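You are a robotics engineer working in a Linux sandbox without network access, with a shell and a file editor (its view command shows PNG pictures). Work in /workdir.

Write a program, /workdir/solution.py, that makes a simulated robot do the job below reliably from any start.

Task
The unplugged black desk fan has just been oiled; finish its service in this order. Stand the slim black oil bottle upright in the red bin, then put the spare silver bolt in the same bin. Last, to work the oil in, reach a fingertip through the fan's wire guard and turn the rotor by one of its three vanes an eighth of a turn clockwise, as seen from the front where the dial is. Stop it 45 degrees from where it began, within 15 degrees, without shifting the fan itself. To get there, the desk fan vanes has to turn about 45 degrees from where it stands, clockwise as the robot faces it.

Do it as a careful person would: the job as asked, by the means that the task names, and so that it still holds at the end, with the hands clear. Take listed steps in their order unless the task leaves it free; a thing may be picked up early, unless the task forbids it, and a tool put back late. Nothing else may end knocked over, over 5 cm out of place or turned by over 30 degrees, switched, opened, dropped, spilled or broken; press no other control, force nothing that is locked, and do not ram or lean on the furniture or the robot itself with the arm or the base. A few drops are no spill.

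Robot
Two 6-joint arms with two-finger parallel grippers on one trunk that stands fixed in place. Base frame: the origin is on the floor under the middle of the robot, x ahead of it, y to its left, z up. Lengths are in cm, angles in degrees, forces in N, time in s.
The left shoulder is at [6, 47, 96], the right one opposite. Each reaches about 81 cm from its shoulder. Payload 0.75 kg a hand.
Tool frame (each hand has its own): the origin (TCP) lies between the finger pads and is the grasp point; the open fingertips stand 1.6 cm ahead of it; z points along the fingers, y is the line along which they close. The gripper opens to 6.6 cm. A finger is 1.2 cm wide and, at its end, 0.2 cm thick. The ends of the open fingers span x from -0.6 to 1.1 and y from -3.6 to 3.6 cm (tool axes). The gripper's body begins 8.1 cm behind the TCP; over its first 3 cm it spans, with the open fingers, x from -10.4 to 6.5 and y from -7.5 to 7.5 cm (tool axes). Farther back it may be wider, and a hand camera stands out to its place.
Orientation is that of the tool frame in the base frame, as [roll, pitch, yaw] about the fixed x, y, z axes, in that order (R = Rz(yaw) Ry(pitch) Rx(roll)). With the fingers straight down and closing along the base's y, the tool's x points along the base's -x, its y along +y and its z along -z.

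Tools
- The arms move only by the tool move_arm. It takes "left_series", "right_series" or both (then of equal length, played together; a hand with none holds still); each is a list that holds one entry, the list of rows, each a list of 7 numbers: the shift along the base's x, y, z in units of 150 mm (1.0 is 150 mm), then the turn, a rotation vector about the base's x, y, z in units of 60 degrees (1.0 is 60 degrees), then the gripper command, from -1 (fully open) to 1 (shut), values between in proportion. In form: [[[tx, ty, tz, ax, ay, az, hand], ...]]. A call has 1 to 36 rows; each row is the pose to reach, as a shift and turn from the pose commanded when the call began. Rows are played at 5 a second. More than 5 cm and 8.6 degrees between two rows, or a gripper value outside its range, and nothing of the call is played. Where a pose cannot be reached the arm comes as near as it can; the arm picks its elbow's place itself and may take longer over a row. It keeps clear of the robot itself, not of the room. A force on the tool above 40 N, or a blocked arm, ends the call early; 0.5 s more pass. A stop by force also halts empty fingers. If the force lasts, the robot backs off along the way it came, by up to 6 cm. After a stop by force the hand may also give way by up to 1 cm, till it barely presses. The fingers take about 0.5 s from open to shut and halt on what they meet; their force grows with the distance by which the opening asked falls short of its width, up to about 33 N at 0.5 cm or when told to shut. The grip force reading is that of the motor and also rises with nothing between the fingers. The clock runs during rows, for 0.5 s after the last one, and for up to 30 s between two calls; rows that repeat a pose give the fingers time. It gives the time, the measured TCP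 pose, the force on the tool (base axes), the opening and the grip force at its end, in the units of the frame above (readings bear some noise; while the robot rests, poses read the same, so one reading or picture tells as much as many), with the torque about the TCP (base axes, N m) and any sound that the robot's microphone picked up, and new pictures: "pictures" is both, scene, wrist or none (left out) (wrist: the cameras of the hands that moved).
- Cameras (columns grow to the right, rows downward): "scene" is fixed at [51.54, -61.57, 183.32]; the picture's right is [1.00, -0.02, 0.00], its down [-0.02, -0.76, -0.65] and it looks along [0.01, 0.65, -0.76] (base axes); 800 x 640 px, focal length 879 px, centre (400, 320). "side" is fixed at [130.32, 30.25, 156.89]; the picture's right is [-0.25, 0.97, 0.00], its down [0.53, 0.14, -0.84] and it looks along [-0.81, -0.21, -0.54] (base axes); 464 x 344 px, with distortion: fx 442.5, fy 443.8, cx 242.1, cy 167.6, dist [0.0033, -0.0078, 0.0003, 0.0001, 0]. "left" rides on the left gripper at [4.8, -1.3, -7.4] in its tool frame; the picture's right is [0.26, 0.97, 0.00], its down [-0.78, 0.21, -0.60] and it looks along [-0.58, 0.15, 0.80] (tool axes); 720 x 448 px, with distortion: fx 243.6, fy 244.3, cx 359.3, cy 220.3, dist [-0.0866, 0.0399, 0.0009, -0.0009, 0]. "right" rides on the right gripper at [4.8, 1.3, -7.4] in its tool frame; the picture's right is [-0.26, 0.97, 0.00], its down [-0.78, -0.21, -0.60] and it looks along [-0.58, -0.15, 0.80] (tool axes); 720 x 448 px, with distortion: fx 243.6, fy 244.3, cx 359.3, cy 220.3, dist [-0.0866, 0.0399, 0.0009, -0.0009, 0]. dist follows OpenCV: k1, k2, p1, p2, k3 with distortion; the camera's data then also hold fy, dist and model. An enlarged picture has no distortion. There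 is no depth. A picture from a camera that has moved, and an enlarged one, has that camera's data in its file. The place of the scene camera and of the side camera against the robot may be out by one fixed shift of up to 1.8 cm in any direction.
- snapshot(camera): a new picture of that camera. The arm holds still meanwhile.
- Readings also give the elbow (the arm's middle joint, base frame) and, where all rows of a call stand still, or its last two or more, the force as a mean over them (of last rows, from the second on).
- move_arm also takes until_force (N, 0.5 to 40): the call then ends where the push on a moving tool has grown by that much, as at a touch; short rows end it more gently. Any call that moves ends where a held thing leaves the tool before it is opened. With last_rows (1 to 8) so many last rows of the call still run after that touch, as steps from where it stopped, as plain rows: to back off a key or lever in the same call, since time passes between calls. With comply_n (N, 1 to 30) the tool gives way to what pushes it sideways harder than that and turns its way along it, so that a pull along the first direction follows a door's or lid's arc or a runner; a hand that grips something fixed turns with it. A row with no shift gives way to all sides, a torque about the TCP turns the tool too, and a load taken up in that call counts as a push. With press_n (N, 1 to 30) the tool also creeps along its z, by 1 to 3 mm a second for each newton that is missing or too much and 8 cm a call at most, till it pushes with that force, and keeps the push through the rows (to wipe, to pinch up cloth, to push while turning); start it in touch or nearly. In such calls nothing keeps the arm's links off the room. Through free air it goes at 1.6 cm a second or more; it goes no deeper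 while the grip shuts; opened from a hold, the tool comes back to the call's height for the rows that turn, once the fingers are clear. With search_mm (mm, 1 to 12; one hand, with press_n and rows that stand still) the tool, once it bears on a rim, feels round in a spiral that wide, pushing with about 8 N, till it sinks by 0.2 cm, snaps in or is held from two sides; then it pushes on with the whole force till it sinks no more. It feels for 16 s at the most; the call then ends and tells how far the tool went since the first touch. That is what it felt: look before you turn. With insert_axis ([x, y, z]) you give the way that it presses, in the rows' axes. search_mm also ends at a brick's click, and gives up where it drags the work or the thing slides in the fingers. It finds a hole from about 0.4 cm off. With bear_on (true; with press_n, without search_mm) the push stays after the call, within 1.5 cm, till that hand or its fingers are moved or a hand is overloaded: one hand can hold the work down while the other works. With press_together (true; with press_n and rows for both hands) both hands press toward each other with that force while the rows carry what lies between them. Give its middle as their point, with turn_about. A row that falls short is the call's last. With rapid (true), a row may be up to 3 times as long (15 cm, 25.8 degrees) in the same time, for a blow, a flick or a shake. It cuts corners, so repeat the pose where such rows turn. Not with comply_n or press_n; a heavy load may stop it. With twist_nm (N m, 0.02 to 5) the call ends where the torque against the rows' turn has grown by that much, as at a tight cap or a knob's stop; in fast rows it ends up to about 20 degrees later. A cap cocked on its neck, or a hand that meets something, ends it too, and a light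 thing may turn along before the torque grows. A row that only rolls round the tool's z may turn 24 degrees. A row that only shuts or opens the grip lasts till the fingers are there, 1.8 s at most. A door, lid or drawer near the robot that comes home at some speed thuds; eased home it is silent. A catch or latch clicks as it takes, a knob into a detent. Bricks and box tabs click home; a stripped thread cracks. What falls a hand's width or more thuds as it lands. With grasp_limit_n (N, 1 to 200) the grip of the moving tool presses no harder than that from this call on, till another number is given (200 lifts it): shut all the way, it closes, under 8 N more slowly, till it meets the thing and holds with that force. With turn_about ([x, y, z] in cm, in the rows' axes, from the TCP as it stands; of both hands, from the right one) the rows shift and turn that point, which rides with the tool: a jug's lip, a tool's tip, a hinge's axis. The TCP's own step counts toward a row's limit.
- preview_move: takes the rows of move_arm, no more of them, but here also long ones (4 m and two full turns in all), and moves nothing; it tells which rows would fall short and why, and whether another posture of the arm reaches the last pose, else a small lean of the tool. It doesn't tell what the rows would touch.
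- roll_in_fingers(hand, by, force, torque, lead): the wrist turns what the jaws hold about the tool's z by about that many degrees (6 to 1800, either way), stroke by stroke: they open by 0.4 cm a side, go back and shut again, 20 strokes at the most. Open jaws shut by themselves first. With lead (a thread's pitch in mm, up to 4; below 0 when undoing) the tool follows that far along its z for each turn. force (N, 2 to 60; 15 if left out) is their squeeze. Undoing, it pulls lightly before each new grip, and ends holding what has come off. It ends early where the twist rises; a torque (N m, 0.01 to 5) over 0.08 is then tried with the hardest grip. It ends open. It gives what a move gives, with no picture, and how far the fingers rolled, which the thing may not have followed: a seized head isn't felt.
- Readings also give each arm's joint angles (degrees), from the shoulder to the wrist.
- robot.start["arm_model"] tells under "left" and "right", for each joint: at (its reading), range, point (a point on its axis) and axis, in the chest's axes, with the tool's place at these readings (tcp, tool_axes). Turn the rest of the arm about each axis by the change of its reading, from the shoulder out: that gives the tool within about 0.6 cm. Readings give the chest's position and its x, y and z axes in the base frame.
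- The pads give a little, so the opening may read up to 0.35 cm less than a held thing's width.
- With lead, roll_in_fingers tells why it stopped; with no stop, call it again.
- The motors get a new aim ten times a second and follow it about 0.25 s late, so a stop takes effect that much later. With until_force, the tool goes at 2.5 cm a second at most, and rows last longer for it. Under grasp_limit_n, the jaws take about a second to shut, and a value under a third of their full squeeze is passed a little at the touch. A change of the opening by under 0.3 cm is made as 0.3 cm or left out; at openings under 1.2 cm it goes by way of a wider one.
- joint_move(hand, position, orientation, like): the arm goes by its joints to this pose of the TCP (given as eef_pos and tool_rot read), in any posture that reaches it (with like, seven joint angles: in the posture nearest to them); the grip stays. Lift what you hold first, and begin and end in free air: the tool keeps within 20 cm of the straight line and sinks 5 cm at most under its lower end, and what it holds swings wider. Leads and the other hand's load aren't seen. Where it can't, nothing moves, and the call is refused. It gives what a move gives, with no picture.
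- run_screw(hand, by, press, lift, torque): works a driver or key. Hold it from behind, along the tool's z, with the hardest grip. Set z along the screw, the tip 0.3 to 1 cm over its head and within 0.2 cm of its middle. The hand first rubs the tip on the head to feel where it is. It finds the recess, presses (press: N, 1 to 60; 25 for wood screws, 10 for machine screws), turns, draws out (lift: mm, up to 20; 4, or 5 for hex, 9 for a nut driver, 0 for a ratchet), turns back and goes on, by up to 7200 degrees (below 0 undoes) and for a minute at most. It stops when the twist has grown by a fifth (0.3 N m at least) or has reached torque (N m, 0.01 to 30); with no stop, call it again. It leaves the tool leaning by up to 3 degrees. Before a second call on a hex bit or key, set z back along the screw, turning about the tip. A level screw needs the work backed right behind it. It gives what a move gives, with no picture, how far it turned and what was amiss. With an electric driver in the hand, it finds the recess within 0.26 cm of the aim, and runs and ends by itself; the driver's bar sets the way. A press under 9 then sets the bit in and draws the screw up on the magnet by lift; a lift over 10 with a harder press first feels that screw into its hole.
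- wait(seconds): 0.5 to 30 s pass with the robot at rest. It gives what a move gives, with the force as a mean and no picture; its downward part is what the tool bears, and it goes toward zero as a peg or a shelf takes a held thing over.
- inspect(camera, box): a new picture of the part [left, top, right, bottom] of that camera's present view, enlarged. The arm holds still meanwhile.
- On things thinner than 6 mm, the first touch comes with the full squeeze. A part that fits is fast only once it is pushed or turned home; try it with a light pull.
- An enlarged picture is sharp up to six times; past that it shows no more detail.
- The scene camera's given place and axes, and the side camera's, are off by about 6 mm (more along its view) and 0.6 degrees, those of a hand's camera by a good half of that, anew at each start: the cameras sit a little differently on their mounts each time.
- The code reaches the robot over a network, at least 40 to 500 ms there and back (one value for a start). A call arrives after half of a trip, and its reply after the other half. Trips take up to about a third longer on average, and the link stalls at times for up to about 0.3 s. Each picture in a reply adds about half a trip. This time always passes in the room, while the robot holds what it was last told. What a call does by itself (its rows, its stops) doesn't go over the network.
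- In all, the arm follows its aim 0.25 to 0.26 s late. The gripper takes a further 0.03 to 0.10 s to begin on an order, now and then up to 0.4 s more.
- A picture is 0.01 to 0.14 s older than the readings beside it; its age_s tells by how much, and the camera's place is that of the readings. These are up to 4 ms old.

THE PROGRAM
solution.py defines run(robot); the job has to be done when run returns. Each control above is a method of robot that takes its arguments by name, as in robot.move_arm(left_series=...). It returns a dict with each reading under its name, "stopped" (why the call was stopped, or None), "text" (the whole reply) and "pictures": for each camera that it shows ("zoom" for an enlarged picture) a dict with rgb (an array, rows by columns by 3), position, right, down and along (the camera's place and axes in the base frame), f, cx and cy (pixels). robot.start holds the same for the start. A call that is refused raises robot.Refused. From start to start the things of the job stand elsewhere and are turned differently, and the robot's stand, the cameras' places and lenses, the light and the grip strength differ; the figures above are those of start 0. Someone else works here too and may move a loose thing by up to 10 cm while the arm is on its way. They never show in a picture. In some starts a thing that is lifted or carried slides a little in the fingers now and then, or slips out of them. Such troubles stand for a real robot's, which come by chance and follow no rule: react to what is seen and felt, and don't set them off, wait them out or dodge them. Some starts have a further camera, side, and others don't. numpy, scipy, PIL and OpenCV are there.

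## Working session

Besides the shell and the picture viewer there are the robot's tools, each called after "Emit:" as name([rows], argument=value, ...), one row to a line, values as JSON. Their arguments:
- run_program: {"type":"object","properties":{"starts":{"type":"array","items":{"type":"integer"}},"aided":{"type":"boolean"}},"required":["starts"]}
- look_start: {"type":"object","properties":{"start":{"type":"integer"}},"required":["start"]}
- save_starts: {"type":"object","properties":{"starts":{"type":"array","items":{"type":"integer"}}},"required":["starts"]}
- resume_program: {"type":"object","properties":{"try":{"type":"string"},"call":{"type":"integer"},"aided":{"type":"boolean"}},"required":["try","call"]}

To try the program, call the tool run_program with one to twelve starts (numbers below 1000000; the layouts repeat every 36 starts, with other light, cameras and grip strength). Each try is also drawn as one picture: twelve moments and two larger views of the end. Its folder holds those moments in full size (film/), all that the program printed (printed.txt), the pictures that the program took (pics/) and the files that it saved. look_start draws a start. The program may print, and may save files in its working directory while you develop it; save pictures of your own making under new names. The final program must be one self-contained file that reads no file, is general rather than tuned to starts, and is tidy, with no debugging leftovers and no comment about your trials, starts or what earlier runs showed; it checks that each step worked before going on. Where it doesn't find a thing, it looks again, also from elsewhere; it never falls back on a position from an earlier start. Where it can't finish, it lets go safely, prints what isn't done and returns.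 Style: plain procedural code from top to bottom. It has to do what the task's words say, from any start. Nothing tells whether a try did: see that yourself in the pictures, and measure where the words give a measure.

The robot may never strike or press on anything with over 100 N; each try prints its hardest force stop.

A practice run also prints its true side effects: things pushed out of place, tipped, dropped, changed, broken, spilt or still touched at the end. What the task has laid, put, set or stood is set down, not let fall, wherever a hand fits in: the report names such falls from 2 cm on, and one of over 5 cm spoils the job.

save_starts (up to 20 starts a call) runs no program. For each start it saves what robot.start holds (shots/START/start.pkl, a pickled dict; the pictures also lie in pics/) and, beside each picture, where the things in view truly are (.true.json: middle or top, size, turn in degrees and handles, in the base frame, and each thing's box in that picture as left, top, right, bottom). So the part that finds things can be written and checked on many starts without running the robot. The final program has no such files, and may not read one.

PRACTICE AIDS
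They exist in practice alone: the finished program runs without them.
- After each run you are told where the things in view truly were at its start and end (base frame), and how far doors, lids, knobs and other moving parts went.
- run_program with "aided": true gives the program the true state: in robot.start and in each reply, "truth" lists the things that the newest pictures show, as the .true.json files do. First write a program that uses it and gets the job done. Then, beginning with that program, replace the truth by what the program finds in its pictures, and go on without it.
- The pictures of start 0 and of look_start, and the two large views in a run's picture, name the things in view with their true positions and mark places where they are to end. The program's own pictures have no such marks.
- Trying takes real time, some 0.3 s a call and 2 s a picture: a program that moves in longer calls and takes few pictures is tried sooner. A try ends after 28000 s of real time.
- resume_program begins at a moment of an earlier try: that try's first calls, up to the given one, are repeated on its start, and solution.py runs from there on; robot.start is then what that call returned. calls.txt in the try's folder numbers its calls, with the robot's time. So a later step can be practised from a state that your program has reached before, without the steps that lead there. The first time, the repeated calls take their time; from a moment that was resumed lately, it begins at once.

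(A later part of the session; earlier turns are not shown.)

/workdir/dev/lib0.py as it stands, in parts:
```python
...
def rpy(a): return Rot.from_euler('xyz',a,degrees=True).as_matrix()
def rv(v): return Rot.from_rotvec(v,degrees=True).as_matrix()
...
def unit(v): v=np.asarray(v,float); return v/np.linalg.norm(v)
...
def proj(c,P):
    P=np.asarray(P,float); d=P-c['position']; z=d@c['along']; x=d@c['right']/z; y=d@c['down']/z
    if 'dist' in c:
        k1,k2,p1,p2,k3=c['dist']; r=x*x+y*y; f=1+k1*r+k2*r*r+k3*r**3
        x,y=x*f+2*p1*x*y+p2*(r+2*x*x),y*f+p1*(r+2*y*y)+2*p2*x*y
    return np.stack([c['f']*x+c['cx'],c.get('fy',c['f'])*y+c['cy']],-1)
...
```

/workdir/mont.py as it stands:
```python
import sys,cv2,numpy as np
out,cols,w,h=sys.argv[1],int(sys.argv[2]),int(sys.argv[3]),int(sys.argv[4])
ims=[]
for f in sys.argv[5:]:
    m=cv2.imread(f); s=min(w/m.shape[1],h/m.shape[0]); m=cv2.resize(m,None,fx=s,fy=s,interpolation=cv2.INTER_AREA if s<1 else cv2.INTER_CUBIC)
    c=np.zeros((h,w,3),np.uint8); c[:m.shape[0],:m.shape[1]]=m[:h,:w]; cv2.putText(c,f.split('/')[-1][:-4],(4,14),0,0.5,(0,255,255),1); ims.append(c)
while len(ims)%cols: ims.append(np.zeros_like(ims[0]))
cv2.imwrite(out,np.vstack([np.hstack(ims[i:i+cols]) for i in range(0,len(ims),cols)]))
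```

View /workdir/v/m.png

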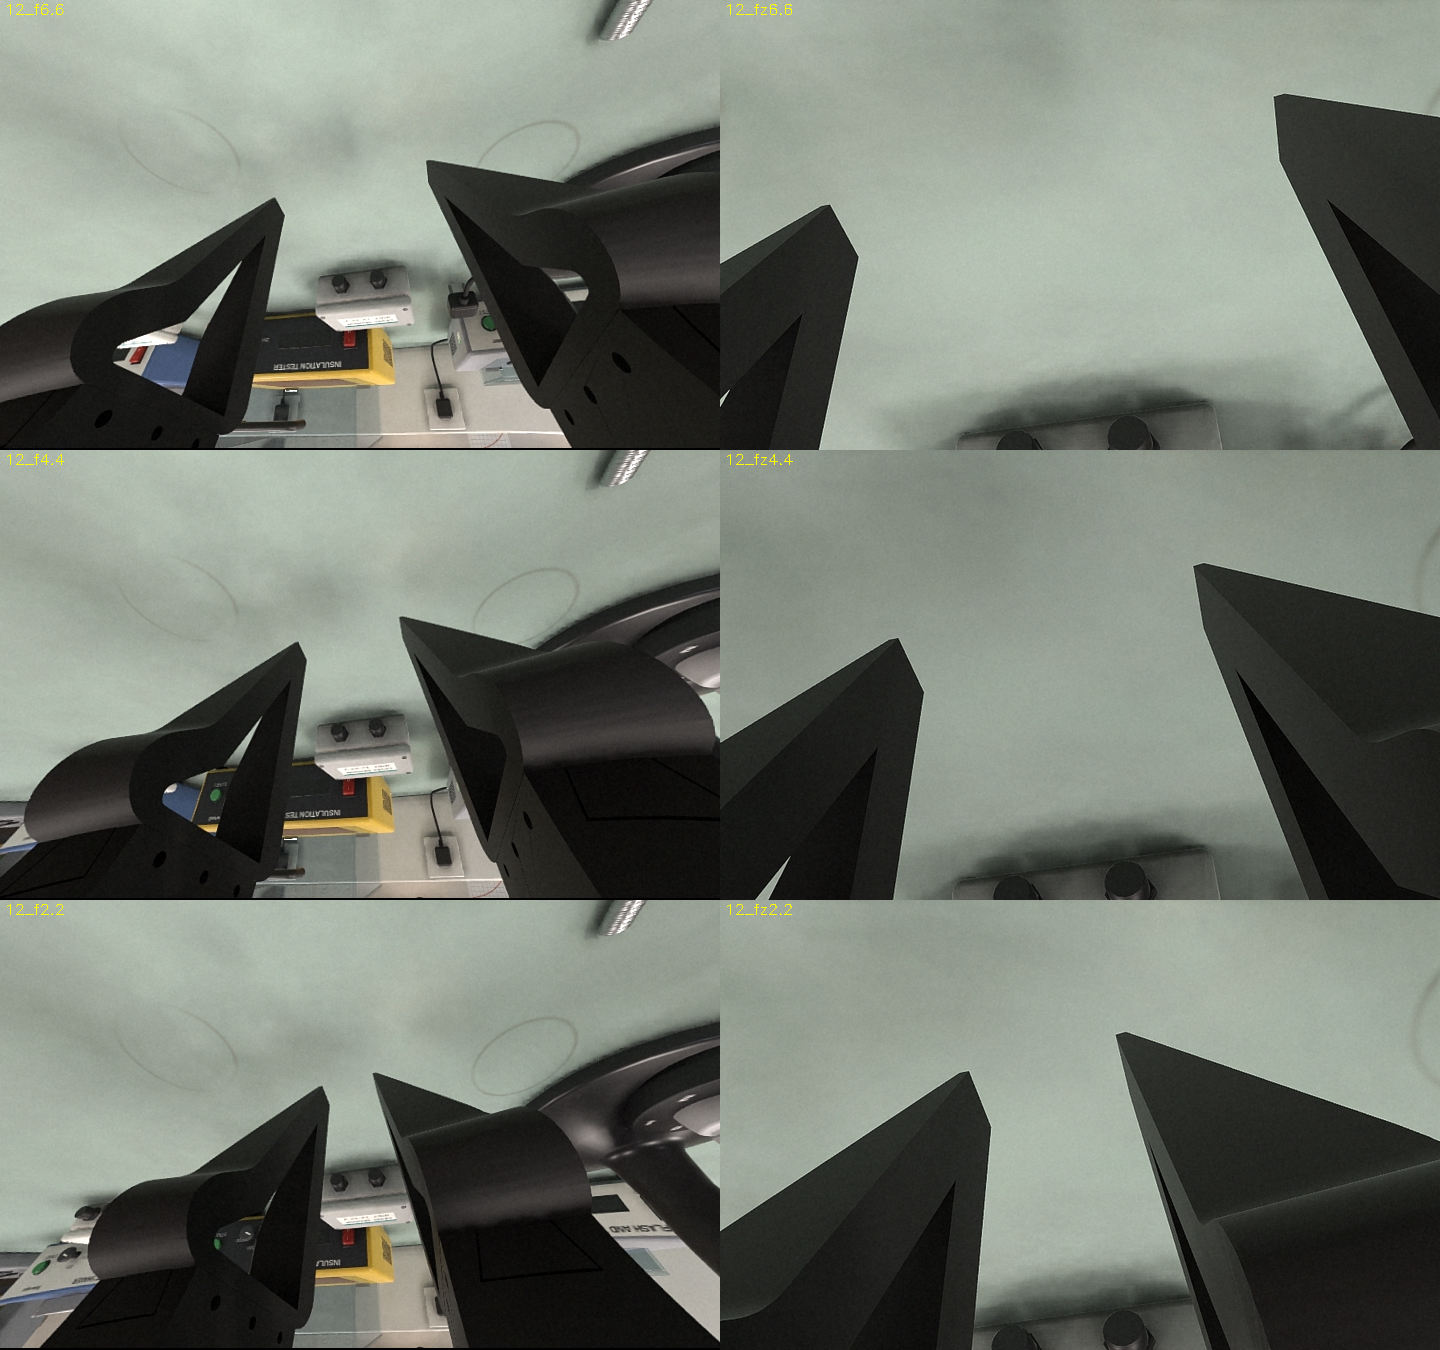

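View /workdir/v/m2.png

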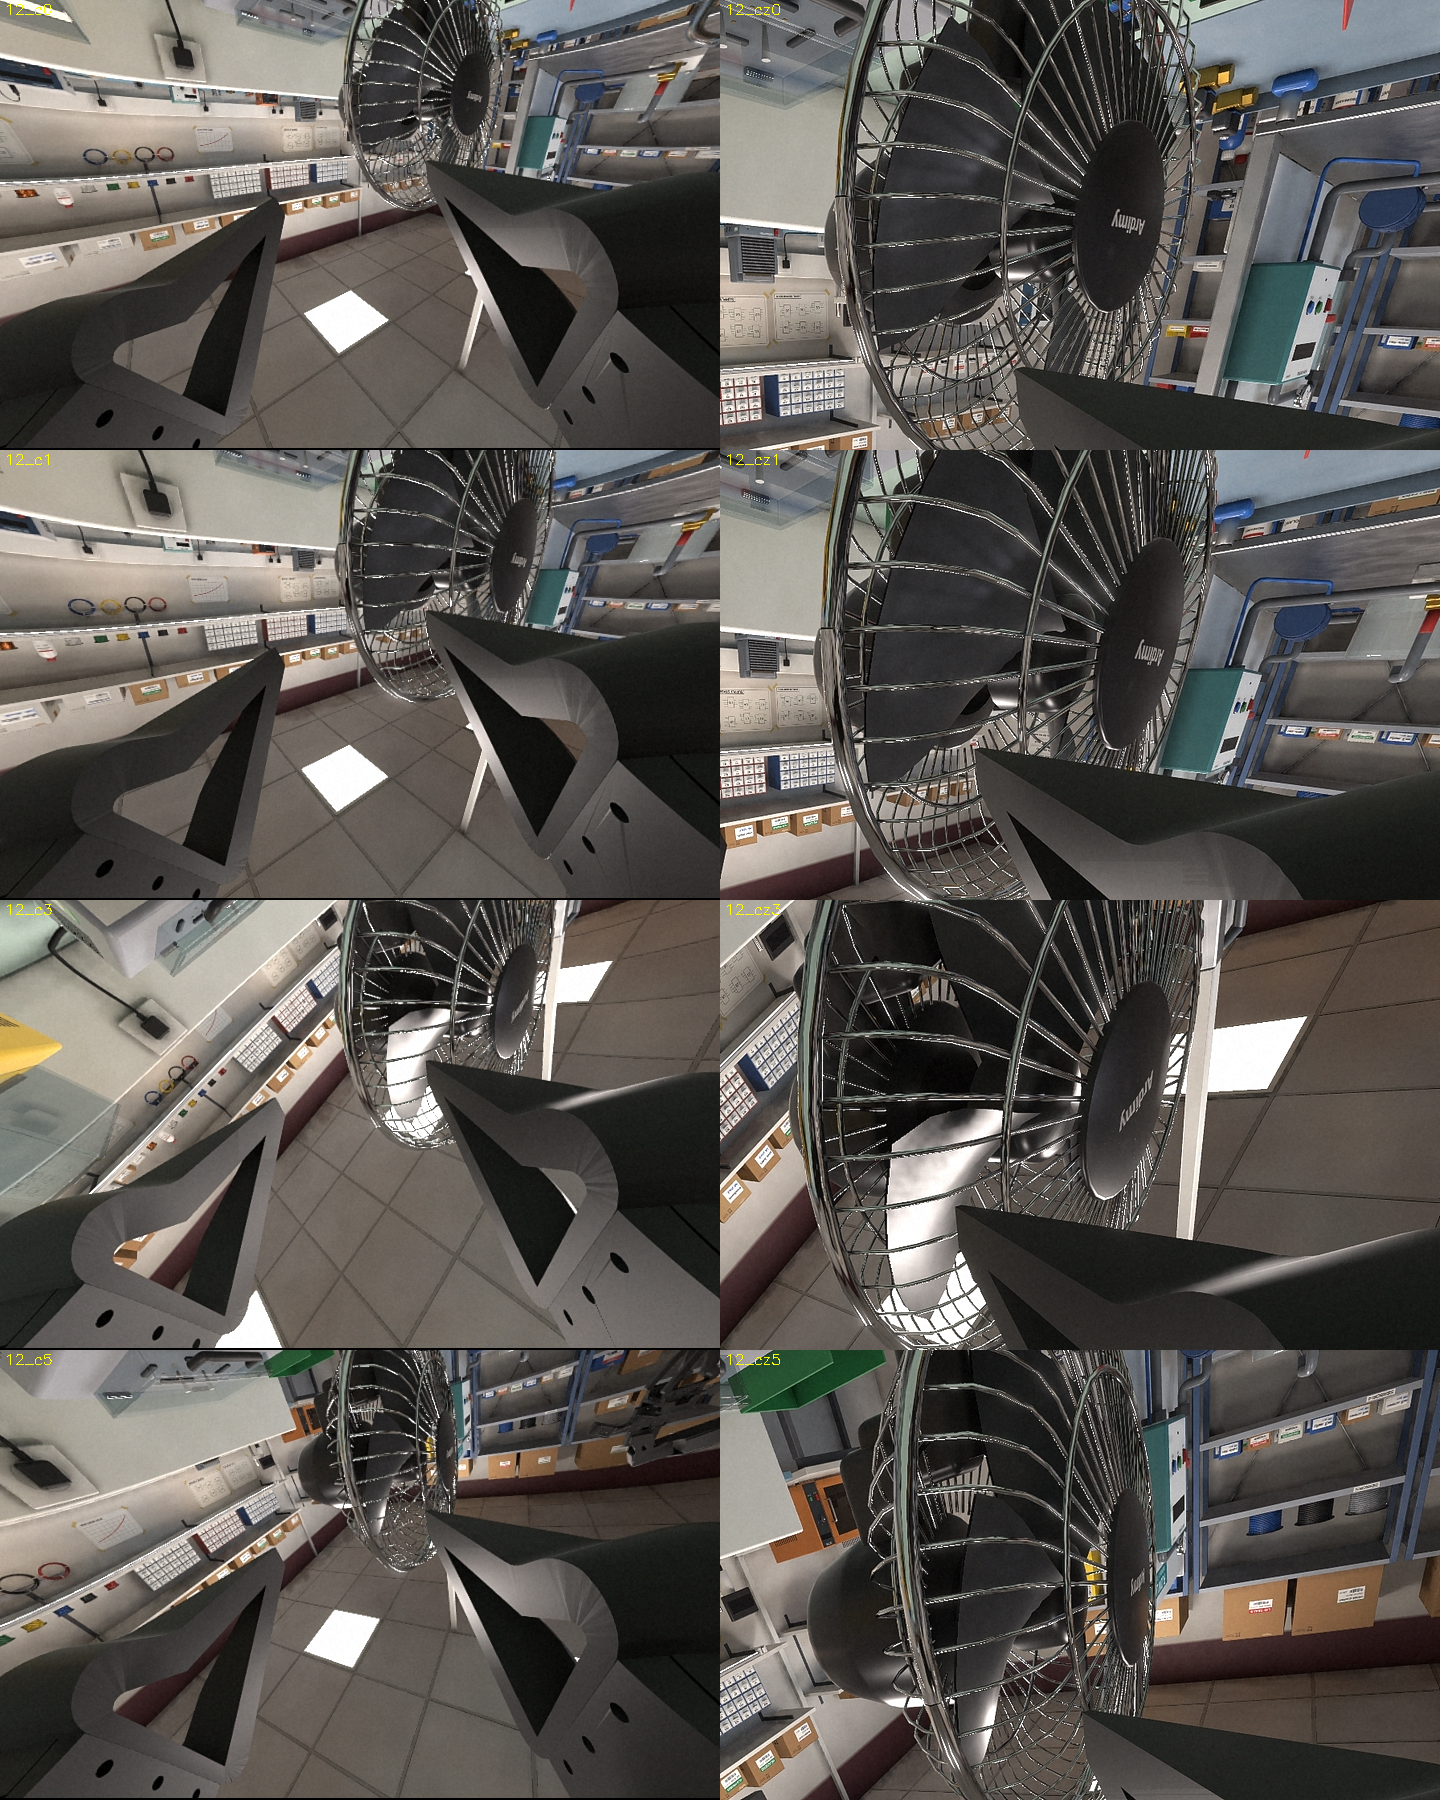

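View /workdir/v/12_s0.png

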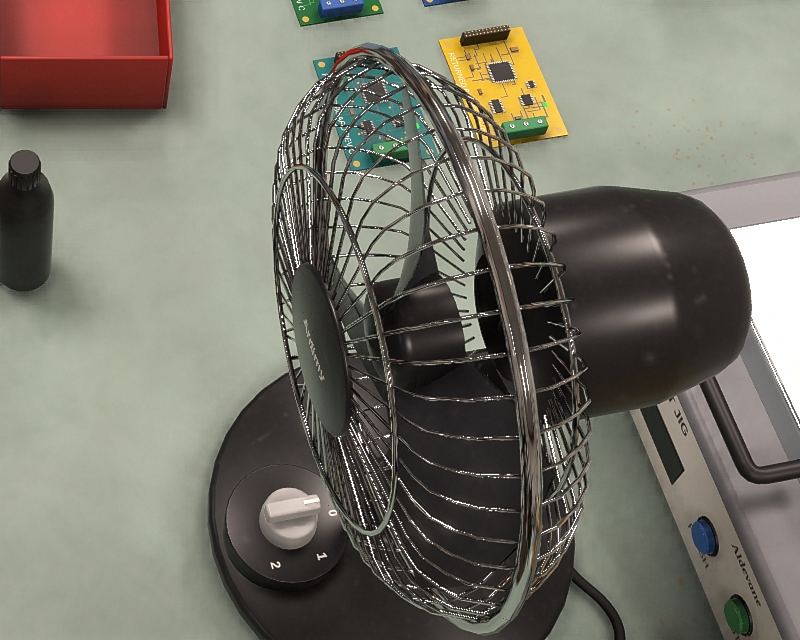

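```bash
cd /workdir && python3 -c "
import pickle,cv2,numpy as np,os,json
s=pickle.load(open('shots/12/start.pkl','rb'))
print(s.keys())
for t in json.load(open([ 'shots/12/pics/'+f for f in os.listdir('shots/12/pics') if 'scene' in f and 'true' in f][0])):
    print(t)
L=pickle.load(open('runs/003_start1/log.pkl','rb'))
print(type(L), list(L) if isinstance(L,dict) else len(L))
for k,r in (L.items() if isinstance(L,dict) else enumerate(L)):
    for n,c in r['pictures'].items():
        cv2.imwrite(f'v/3_{k}_{n}.png',c['rgb'][:,:,::-1]); print(k,n,c['rgb'].shape,round(c['f'],1),np.round(c['position'],1),np.round(c['along'],2))
" | cut -c1-420; cat runs/011_start12/printed.txt
```

```text
dict_keys(['stopped', 'text', 'time_s', 'left_eef_pos', 'left_tool_rot', 'left_wrist_force', 'left_ft_torque', 'left_width', 'left_grasp_force', 'left_joint angles', 'left_elbow', 'right_eef_pos', 'right_tool_rot', 'right_wrist_force', 'right_ft_torque', 'right_width', 'right_grasp_force', 'right_joint angles', 'right_elbow', 'chest position', 'chest axes', 'pictures', 'arm_model'])
time_s
things
<class 'list'> 14
0 right (448, 720, 3) 243.6 [ 32.9 -20.1 111.5] [ 0.94 -0.06  0.33]
1 zoom (450, 720, 3) 462.1 [ 32.9 -20.1 111.5] [ 0.94 -0.06  0.33]
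2 scene (640, 800, 3) 879.2 [ 51.8 -55.9 185. ] [-0.01  0.55 -0.83]
3 zoom (640, 800, 3) 1520.8 [ 51.8 -55.9 185. ] [-0.01  0.55 -0.83]
4 zoom (640, 800, 3) 1631.0 [ 51.8 -55.9 185. ] [-0.01  0.55 -0.83]
5 zoom (348, 464, 3) 1816.9 [ 103.8 -111.4  223. ] [-0.41  0.61 -0.68]
6 right (448, 720, 3) 243.6 [ 41.9 -20.2 111. ] [ 0.97 -0.06  0.23]
7 zoom (450, 720, 3) 359.3 [ 41.9 -20.2 111. ] [ 0.97 -0.06  0.23]
8 right (448, 720, 3) 243.6 [ 42.2 -28.1 110. ] [0.95 0.21 0.25]
9 zoom (450, 720, 3) 374.9 [ 42.1 -28.1 110. ] [0.95 0.21 0.24]
10 right (448, 720, 3) 243.6 [ 42.2 -15.8 123.4] [ 0.96 -0.18 -0.22]
11 zoom (450, 720, 3) 395.2 [ 42.2 -15.7 123.4] [ 0.96 -0.19 -0.22]
12 right (448, 720, 3) 243.6 [ 43.   -4.1 108.1] [ 0.74 -0.59  0.34]
13 zoom (450, 720, 3) 400.3 [ 43.   -4.1 108.1] [ 0.73 -0.59  0.34]
(25, 45, -0.5) d 3.0 x 68.82 r 11.27 a 22.1 [-0.2  0.3  0.1] [1.   0.   0.01] -1.1
(25, 45, 0) d 3.0 x 69.11 r 11.30 a 22.8 [-0.1  0.2  0. ] [ 0.99 -0.13  0.  ] -0.6
(25, 45, 0.5) d 3.6 x 69.46 r 11.29 a 24.2 [0.2 0.2 0.1] [ 0.98 -0.2   0.  ] 0.8
(25, 45, 1.0) d 3.6 x 69.32 r 11.26 a 24.1 [0.4 0.1 0.1] [ 0.97 -0.25 -0.01] 2.6
(20, 30, -0.5) d 0.6 x 65.78 r 11.40 a 18.9 [ 0.5 -0.3  0.1] [ 0.96 -0.27 -0.02] 3.8
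(20, 30, 0) d 0.0 x 65.99 r 12.20 a 18.8 [ 0.3 -0.2  0.1] [ 0.96 -0.27 -0.01] 3.8
(20, 30, 0.5) d 2.4 x 68.26 r 12.20 a 19.9 [0.6 0.  0.2] [ 0.96 -0.27 -0.02] 3.5
(20, 30, 1.0) d 3.6 x 69.78 r 11.99 a 20.0 [0.4 0.  0.1] [ 0.97 -0.26 -0.01] 3.5
```

```bash
cd /workdir && python3 -c "
import json,os
for t in json.load(open([ 'shots/12/pics/'+f for f in os.listdir('shots/12/pics') if 'scene' in f and 'true' in f][0]))['things']:
    print(t)
" | cut -c1-520; python3 mont.py v/m.png 2 900 563 v/3_7_zoom.png v/3_9_zoom.png v/3_11_zoom.png v/3_13_zoom.png
```

```text
{'name': 'sealed contact oil bottle', 'centre': [55.4, 0.5, 91.5], 'size': [3.5, 3.5, 13.0], 'yaw': 179.0, 'tilt': 0, 'foot_top_z': [85.0, 98.0], 'box': [395, 340, 420, 397]}
{'name': 'rework bin', 'top': [63.1, 19.5, 85.3], 'size': [10.4, 15.0], 'yaw': 169.0}
{'name': 'bolt', 'centre': [52.5, -29.7, 85.9], 'size': [5.8, 2.0, 1.7], 'yaw': 3.0, 'tilt': 0, 'foot_top_z': [85.0, 86.7], 'box': [407, 577, 451, 598]}
{'name': 'rework bin', 'centre': [63.1, 19.5, 88.0], 'size': [11.5, 16.0, 6.0], 'yaw': 169.0, 'tilt': 0, 'foot_top_z': [85.0, 91.0], 'box': [396, 228, 468, 324]}
{'name': 'desk fan vanes', 'centre': [69.3, -20.0, 111.5], 'moves': 'turns', 'axis': [1.0, 0.0, 0.0], 'pivot': [72.0, -20.0, 111.5], 'now': -0.0, 'shut_open': [0.0, 180.0], 'box': [523, 314, 622, 517]}
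```

View /workdir/v/m.png

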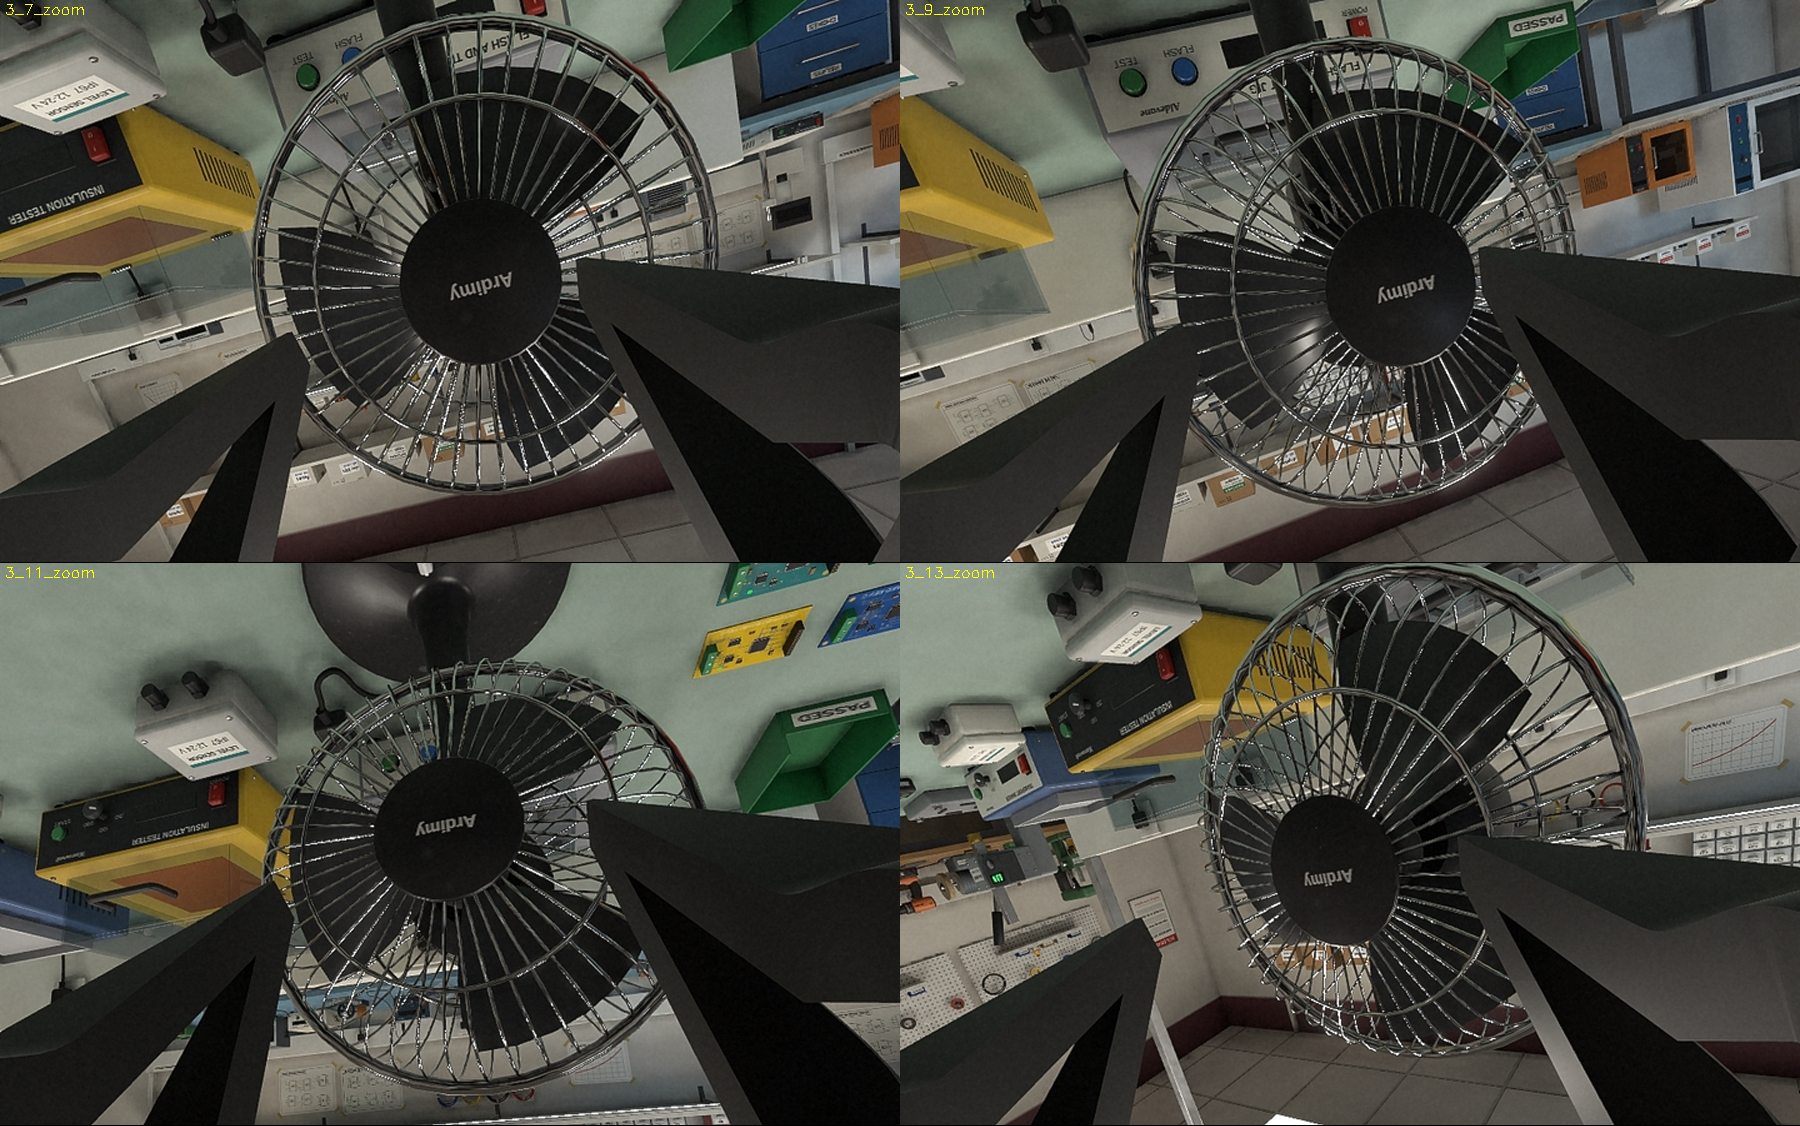

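```bash
cd /workdir && python3 -c "
import cv2,numpy as np
ims=[]
for w in ('6.6','4.4','2.2'):
    m=cv2.imread(f'v/12_f{w}.png').astype(np.float32)/255
    m=np.clip(m*2.2,0,1)**0.8
    m=cv2.resize((m*255).astype(np.uint8)[130:448,120:640],None,fx=2,fy=2,interpolation=cv2.INTER_CUBIC)
    for x in range(120,640,40): cv2.putText(m,str(x),((x-120)*2,12),0,0.4,(0,0,255),1); cv2.line(m,((x-120)*2,14),((x-120)*2,22),(0,0,255))
    for y in range(140,448,40): cv2.putText(m,str(y),(0,(y-130)*2),0,0.4,(0,0,255),1); cv2.line(m,(26,(y-130)*2),(34,(y-130)*2),(0,0,255))
    ims.append(m)
cv2.imwrite('v/m.png',np.vstack(ims))
"
```

```text
(no output)
```

View /workdir/v/m.png

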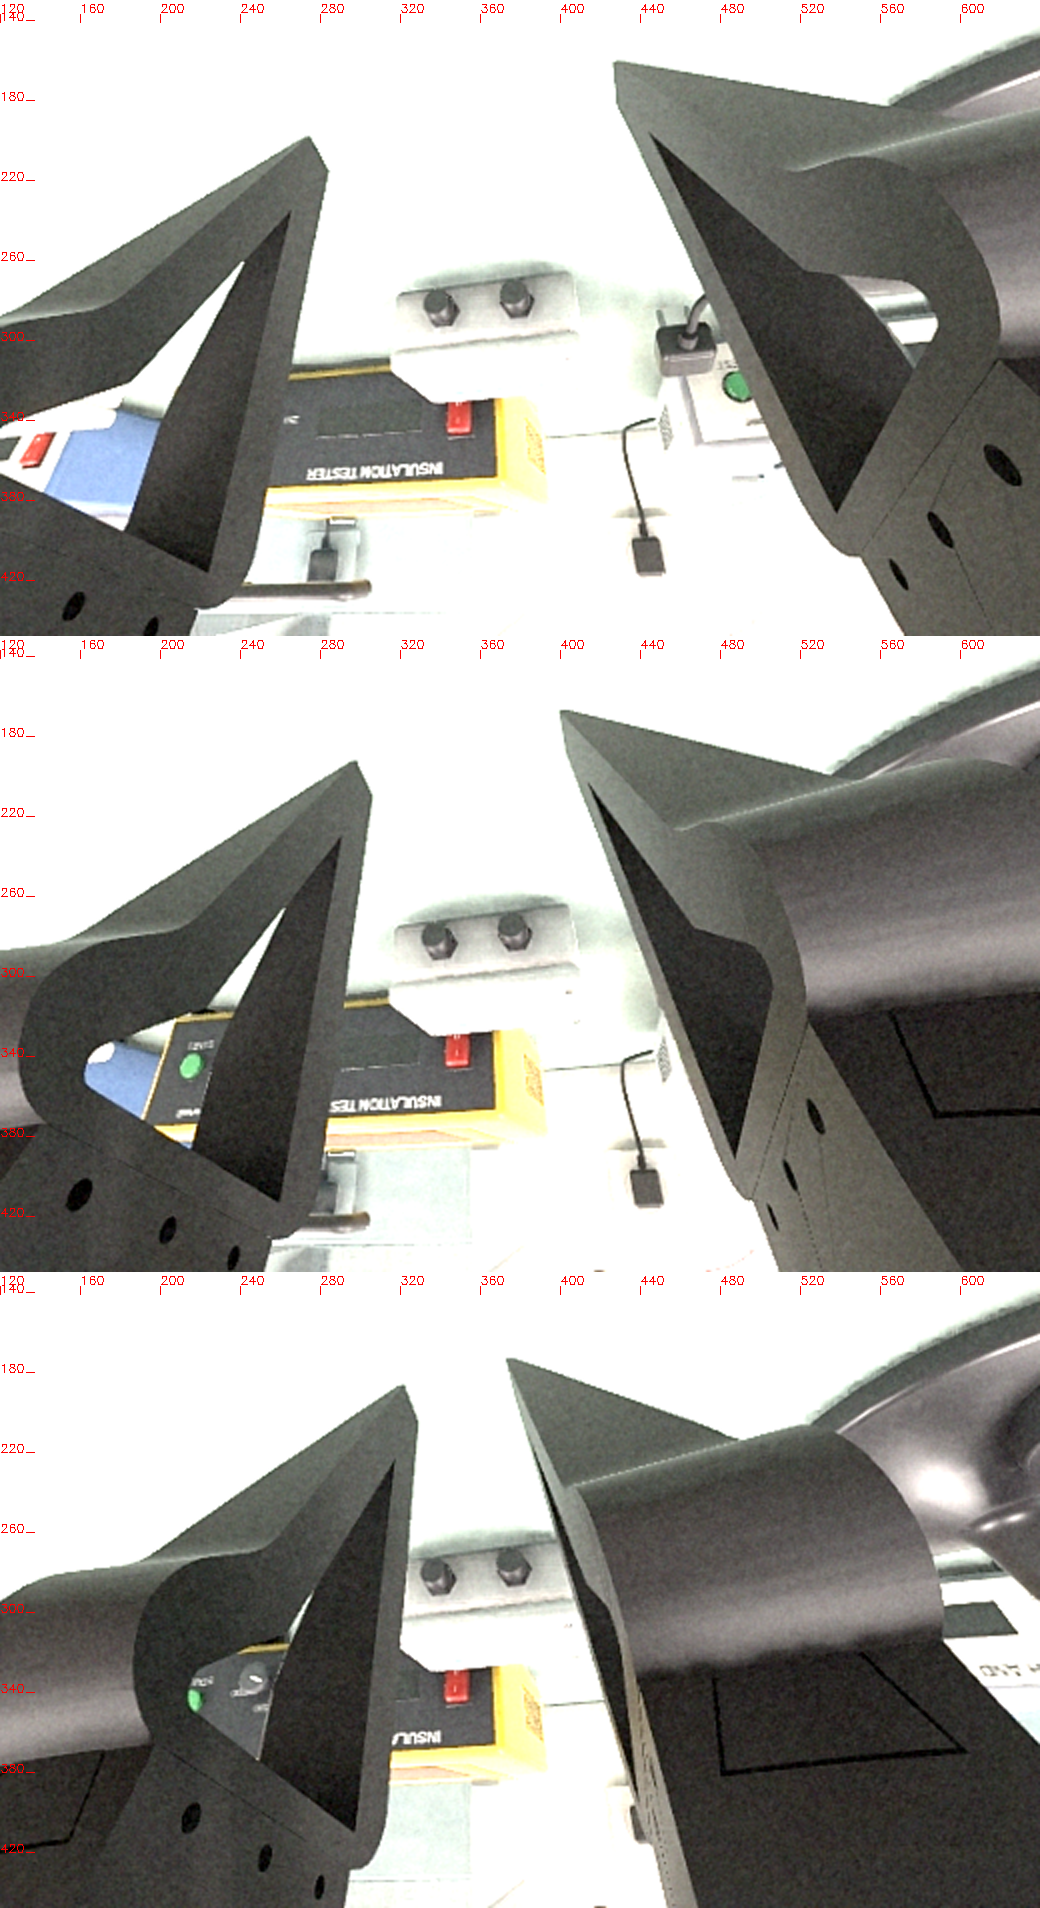

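```bash
cd /workdir && cat > dev/vis0.py <<'EOF'
import numpy as np, cv2, pickle
from scipy.spatial.transform import Rotation as Rot
from scipy.optimize import least_squares, minimize
from scipy.ndimage import map_coordinates
import sys; sys.path.insert(0,'/workdir/dev')
from lib0 import rpy,rv,torv,unit,frame,proj,rays
def toolcam(r,h,c=None):
    """camera expressed in the read tool frame"""
    c=dict(c or r['pictures'][h]); R=rpy(r[h+'_tool_rot']); p=np.array(r[h+'_eef_pos'])
    c['position']=R.T@(np.array(c['position'])-p)
    for k in('right','down','along'): c[k]=R.T@np.array(c[k])
    return c
def moved(c,R,t):
    c=dict(c); c['position']=R@np.array(c['position'])+t
    for k in('right','down','along'): c[k]=R@np.array(c[k])
    return c
EOF
cat > dev/fing1.py <<'EOF'
from vis0 import *
L=pickle.load(open('/workdir/runs/012_start12/log.pkl','rb'))
obs={ 'f6.6':(0,dict(A=((309,136),(614,63)),B=((328,171),(617,102)),H=((291,210),(650,131)),K=((210,573),(836,514)),N=((108,304),(790,170)))),
 'f4.4':(1,dict(A=((356,761),(560,711)),B=((372,796),(567,750)),H=((341,834),(588,781)),K=((281,1202),(735,1160)),N=((188,929),(675,830)))),
 'f2.2':(2,dict(A=((404,1385),(506,1359)),B=((417,1422),None),H=((394,1459),None),K=((355,1833),None),N=((257,1549),(567,1487))))}
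names='ABHKN'
c0=toolcam(L['f6.6'],'right'); print({k:np.round(v,4) for k,v in c0.items() if k not in('rgb','model')})
def res(x):
    P=x[:15].reshape(5,3); e=[]
    c=moved(c0,rv([x[15],0,x[16]]),np.array([0,x[17],0]))
    for k,(i,o) in obs.items():
        w=L[k]['right_width']/2
        for j,n in enumerate(names):
            for s,uv in zip((-1,1),o[n]):
                if uv is None: continue
                e+=list(proj(c,[P[j,0],s*(w+P[j,1]),P[j,2]])-[120+(uv[0]+.5)/2,130+(uv[1]+.5-636*i)/2])
    return np.array(e)
x0=np.r_[[.6,0,1.6,-.6,0,1.6,0,0,0,-1,0,-4,2,0,-2],0,0,0]
s=least_squares(res,x0); print(s.x[:15].reshape(5,3).round(2),s.x[15:].round(2),np.abs(s.fun).max(),s.fun.std())
EOF
cd dev && python3 fing1.py
```

```text
{'position': array([ 4.9339,  1.2873, -7.2843]), 'right': array([-0.2571,  0.9664,  0.002 ]), 'down': array([-0.7755, -0.205 , -0.5971]), 'along': array([-0.5767, -0.1551,  0.8021]), 'f': np.float64(243.6), 'cx': np.float64(359.3), 'cy': np.float64(220.3), 'fy': np.float64(244.3), 'dist': array([-0.0866,  0.0399,  0.0009, -0.0009,  0.    ]), 'age_s': np.float64(0.042)}
[[ 0.5   0.03  1.85]
 [-0.43  0.03  1.82]
 [-0.11  0.21  0.09]
 [-2.05  0.73 -5.33]
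 [ 1.55  0.66 -3.53]] [-0.07  0.32  0.43] 2.665969009677525 0.587036098377694
```

```bash
cd /workdir/dev && cat > t1.py <<'EOF'
from vis0 import *
ims=[]
for i in range(20):
    s=pickle.load(open(f'/workdir/shots/{i}/start.pkl','rb'))
    print(i,*[(np.round(toolcam(s,h)['position'],2),np.round(toolcam(s,h)['along'],3)) for h in('left','right')])
    if i<6:
        for h in('left','right'):
            c=toolcam(s,h); m=s['pictures'][h]['rgb'][:,:,::-1].copy()
            for sg in(-1,1):
                for P in([.5,3.33,1.85],[-.43,3.33,1.82],[-2.05,4.03,-5.33]):
                    u=proj(c,np.array(P)*[1,sg,1]); cv2.circle(m,tuple(int(v*16) for v in u-.5),32,(0,0,255),1,cv2.LINE_AA,4)
            ims.append(m)
cv2.imwrite('../v/m.png',np.vstack([np.hstack([m[100:,130:590] for m in ims[i:i+4]]) for i in range(0,12,4)]))
EOF
python3 t1.py
```

```text
0 (array([ 4.87, -1.22, -7.5 ]), array([-0.576,  0.152,  0.803])) (array([ 4.86,  1.29, -7.28]), array([-0.577, -0.152,  0.803]))
1 (array([ 4.74, -1.29, -7.49]), array([-0.575,  0.154,  0.804])) (array([ 4.85,  1.26, -7.26]), array([-0.575, -0.151,  0.804]))
2 (array([ 4.78, -1.23, -7.53]), array([-0.577,  0.153,  0.803])) (array([ 4.82,  1.3 , -7.26]), array([-0.577, -0.153,  0.803]))
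3 (array([ 4.94, -1.33, -7.51]), array([-0.577,  0.152,  0.802])) (array([ 4.88,  1.3 , -7.28]), array([-0.578, -0.154,  0.802]))
4 (array([ 4.98, -1.27, -7.54]), array([-0.575,  0.152,  0.804])) (array([ 4.88,  1.29, -7.3 ]), array([-0.576, -0.153,  0.803]))
5 (array([ 5.16, -1.39, -7.31]), array([-0.578,  0.153,  0.802])) (array([ 4.88,  1.3 , -7.3 ]), array([-0.577, -0.152,  0.803]))
6 (array([ 4.97, -1.24, -7.48]), array([-0.577,  0.153,  0.803])) (array([ 4.87,  1.3 , -7.28]), array([-0.577, -0.153,  0.802]))
7 (array([ 4.9 , -1.24, -7.5 ]), array([-0.577,  0.154,  0.802])) (array([ 4.86,  1.29, -7.34]), array([-0.577, -0.153,  0.802]))
8 (array([ 4.91, -1.21, -7.52]), array([-0.576,  0.151,  0.803])) (array([ 4.86,  1.31, -7.29]), array([-0.576, -0.154,  0.803]))
9 (array([ 4.9 , -1.36, -7.5 ]), array([-0.577,  0.154,  0.802])) (array([ 4.86,  1.28, -7.29]), array([-0.578, -0.152,  0.802]))
10 (array([ 4.81, -1.2 , -7.53]), array([-0.576,  0.153,  0.803])) (array([ 4.84,  1.29, -7.27]), array([-0.576, -0.153,  0.803]))
11 (array([ 4.81, -1.17, -7.52]), array([-0.576,  0.15 ,  0.803])) (array([ 4.82,  1.29, -7.27]), array([-0.576, -0.155,  0.803]))
12 (array([ 4.88, -1.36, -7.52]), array([-0.577,  0.151,  0.803])) (array([ 4.9 ,  1.28, -7.28]), array([-0.577, -0.154,  0.802]))
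13 (array([ 4.86, -1.24, -7.44]), array([-0.577,  0.153,  0.802])) (array([ 4.86,  1.28, -7.32]), array([-0.578, -0.153,  0.801]))
14 (array([ 4.76, -1.26, -7.53]), array([-0.577,  0.154,  0.802])) (array([ 4.83,  1.28, -7.3 ]), array([-0.577, -0.153,  0.802]))
15 (array([ 4.91, -1.34, -7.5 ]), array([-0.577,  0.152,  0.802])) (array([ 4.89,  1.27, -7.28]), array([-0.578, -0.152,  0.802]))
16 (array([ 4.93, -1.34, -7.49]), array([-0.577,  0.152,  0.802])) (array([ 4.9 ,  1.31, -7.28]), array([-0.577, -0.154,  0.802]))
17 (array([ 4.87, -1.39, -7.51]), array([-0.577,  0.152,  0.803])) (array([ 4.9 ,  1.27, -7.28]), array([-0.577, -0.155,  0.802]))
18 (array([ 4.93, -1.23, -7.53]), array([-0.576,  0.152,  0.803])) (array([ 4.88,  1.31, -7.25]), array([-0.577, -0.152,  0.802]))
19 (array([ 4.92, -1.31, -7.48]), array([-0.577,  0.154,  0.802])) (array([ 4.88,  1.32, -7.33]), array([-0.577, -0.151,  0.803]))
```

View /workdir/v/m.png

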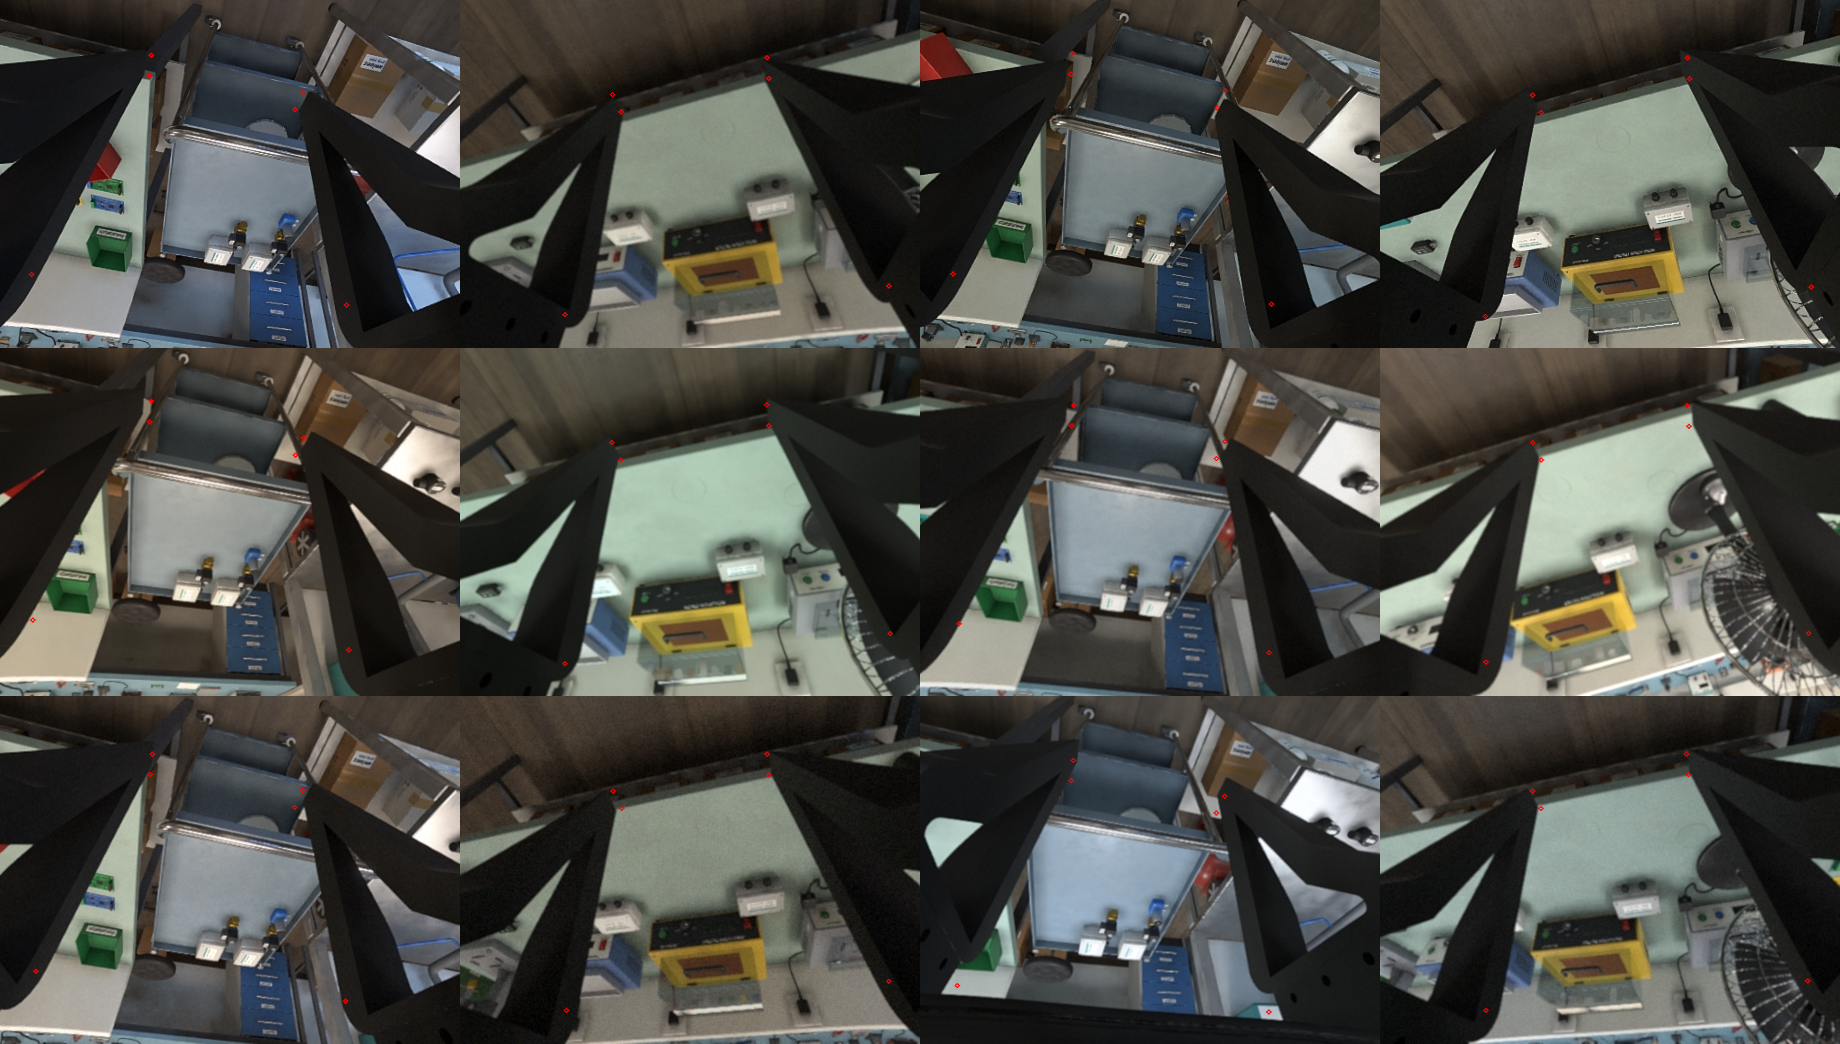

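```bash
cd /workdir/dev && cat >> vis0.py <<'EOF'

def edge_fields(rgb,sigmas,mask=None):
    img=cv2.GaussianBlur(np.sqrt(rgb.astype(np.float32)+4),(0,0),0.7)
    gx=cv2.Sobel(img,-1,1,0)/8; gy=cv2.Sobel(img,-1,0,1)/8
    xx,yy,xy=(gx*gx).mean(2),(gy*gy).mean(2),(gx*gy).mean(2)
    e=xx+yy
    norm=cv2.GaussianBlur(e,(0,0),2.5)+4*np.percentile(e,20)+0.002
    F=np.dstack([xx-yy,2*xy])/norm[...,None]
    if mask is not None: F[~mask]=0
    return [cv2.GaussianBlur(F.astype(np.float32),(0,0),s) for s in sigmas]
def sample(F,uv):
    sh=uv.shape[:-1]; m=(uv.reshape(-1,sh[-1],2)-0.5).astype(np.float32)
    return cv2.remap(F,m,None,cv2.INTER_LINEAR,borderMode=cv2.BORDER_CONSTANT).reshape(*sh,*F.shape[2:])
def fit_edges(pic,model,x0,spread,sigmas=(6,3,1.5,0.7),starts=200,mask=None,seed=0,stiff=1.0):
    """model(x) -> points, tangents, weights"""
    x0=np.array(x0,float); spread=np.array(spread,float); n=len(x0)
    Z=np.random.default_rng(seed).normal(size=(starts,n)); Z[0]=0; zc=np.zeros(n)
    for F,sg in zip(edge_fields(pic['rgb'],sigmas,mask),sigmas):
        x=x0+spread*zc; P,T,w=model(x); uv=proj(pic,P); t=proj(pic,P+0.01*T)-uv
        t/=np.linalg.norm(t,axis=1,keepdims=True)+1e-12; N=np.stack([-t[:,1],t[:,0]],1)
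        J=np.stack([(proj(pic,model(x+spread*e*0.01)[0])-uv)*100 for e in np.eye(n)],-1)
        Jn=np.einsum('pk,pkn->pn',N,J); D=np.stack([N[:,0]**2-N[:,1]**2,2*N[:,0]*N[:,1]],1)*w[:,None]
        s2=sg*sg+1.0; gain=np.sqrt(s2); lam=stiff*w.sum()/100
        for it in range(10):
            U=uv+np.einsum('pkn,zn->zpk',J,Z-zc)
            s,a,b=[(sample(F,U+o*N)*D).sum(-1)*gain for o in(0,0.5,-0.5)]
            H=np.einsum('zp,pn,pm->znm',np.maximum(s,0)+0.05*w,Jn,Jn,optimize=True)/s2+lam*np.eye(n)
            Z=Z+1.3*np.linalg.solve(H,((a-b)@Jn-lam*Z)[...,None])[...,0]
        score=s.sum(1)-0.5*lam*(Z*Z).sum(1)
        Z=Z[np.argsort(-score)[:max(3,len(Z)//3)]]; zc=Z[0].copy()
    return x0+spread*zc,score.max()/w.sum()
def draw(pic,P,col=(0,0,255),m=None,k=1,r=1):
    if m is None: m=cv2.resize(np.ascontiguousarray(pic['rgb'][:,:,::-1]),None,fx=k,fy=k,interpolation=cv2.INTER_CUBIC)
    for u in proj(pic,P).reshape(-1,2):
        if np.abs(u).max()<3000: cv2.circle(m,tuple(int(v*16) for v in u*k-.5),int(r*16),col,-1,cv2.LINE_AA,4)
    return m
def seg(a,b,n):
    a=np.array(a,float); b=np.array(b,float); s=(np.arange(n)[:,None]+.5)/n
    return a+s*(b-a),np.tile(unit(b-a),(n,1))
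def circle(x,r,a):
    a=np.radians(a); return np.stack([x+0*a,-r*np.cos(a),r*np.sin(a)],-1),np.stack([0*a,np.sin(a),np.cos(a)],-1)
EOF
cat > t2.py <<'EOF'
from vis0 import *
L=pickle.load(open('/workdir/runs/012_start12/log.pkl','rb'))
c=L['cz1']['pictures']['zoom']
cv2.imwrite('../v/m.png',cv2.resize(c['rgb'][:,50:560,::-1],None,fx=3,fy=3,interpolation=cv2.INTER_CUBIC))
EOF
python3 t2.py
```

```text
(no output)
```

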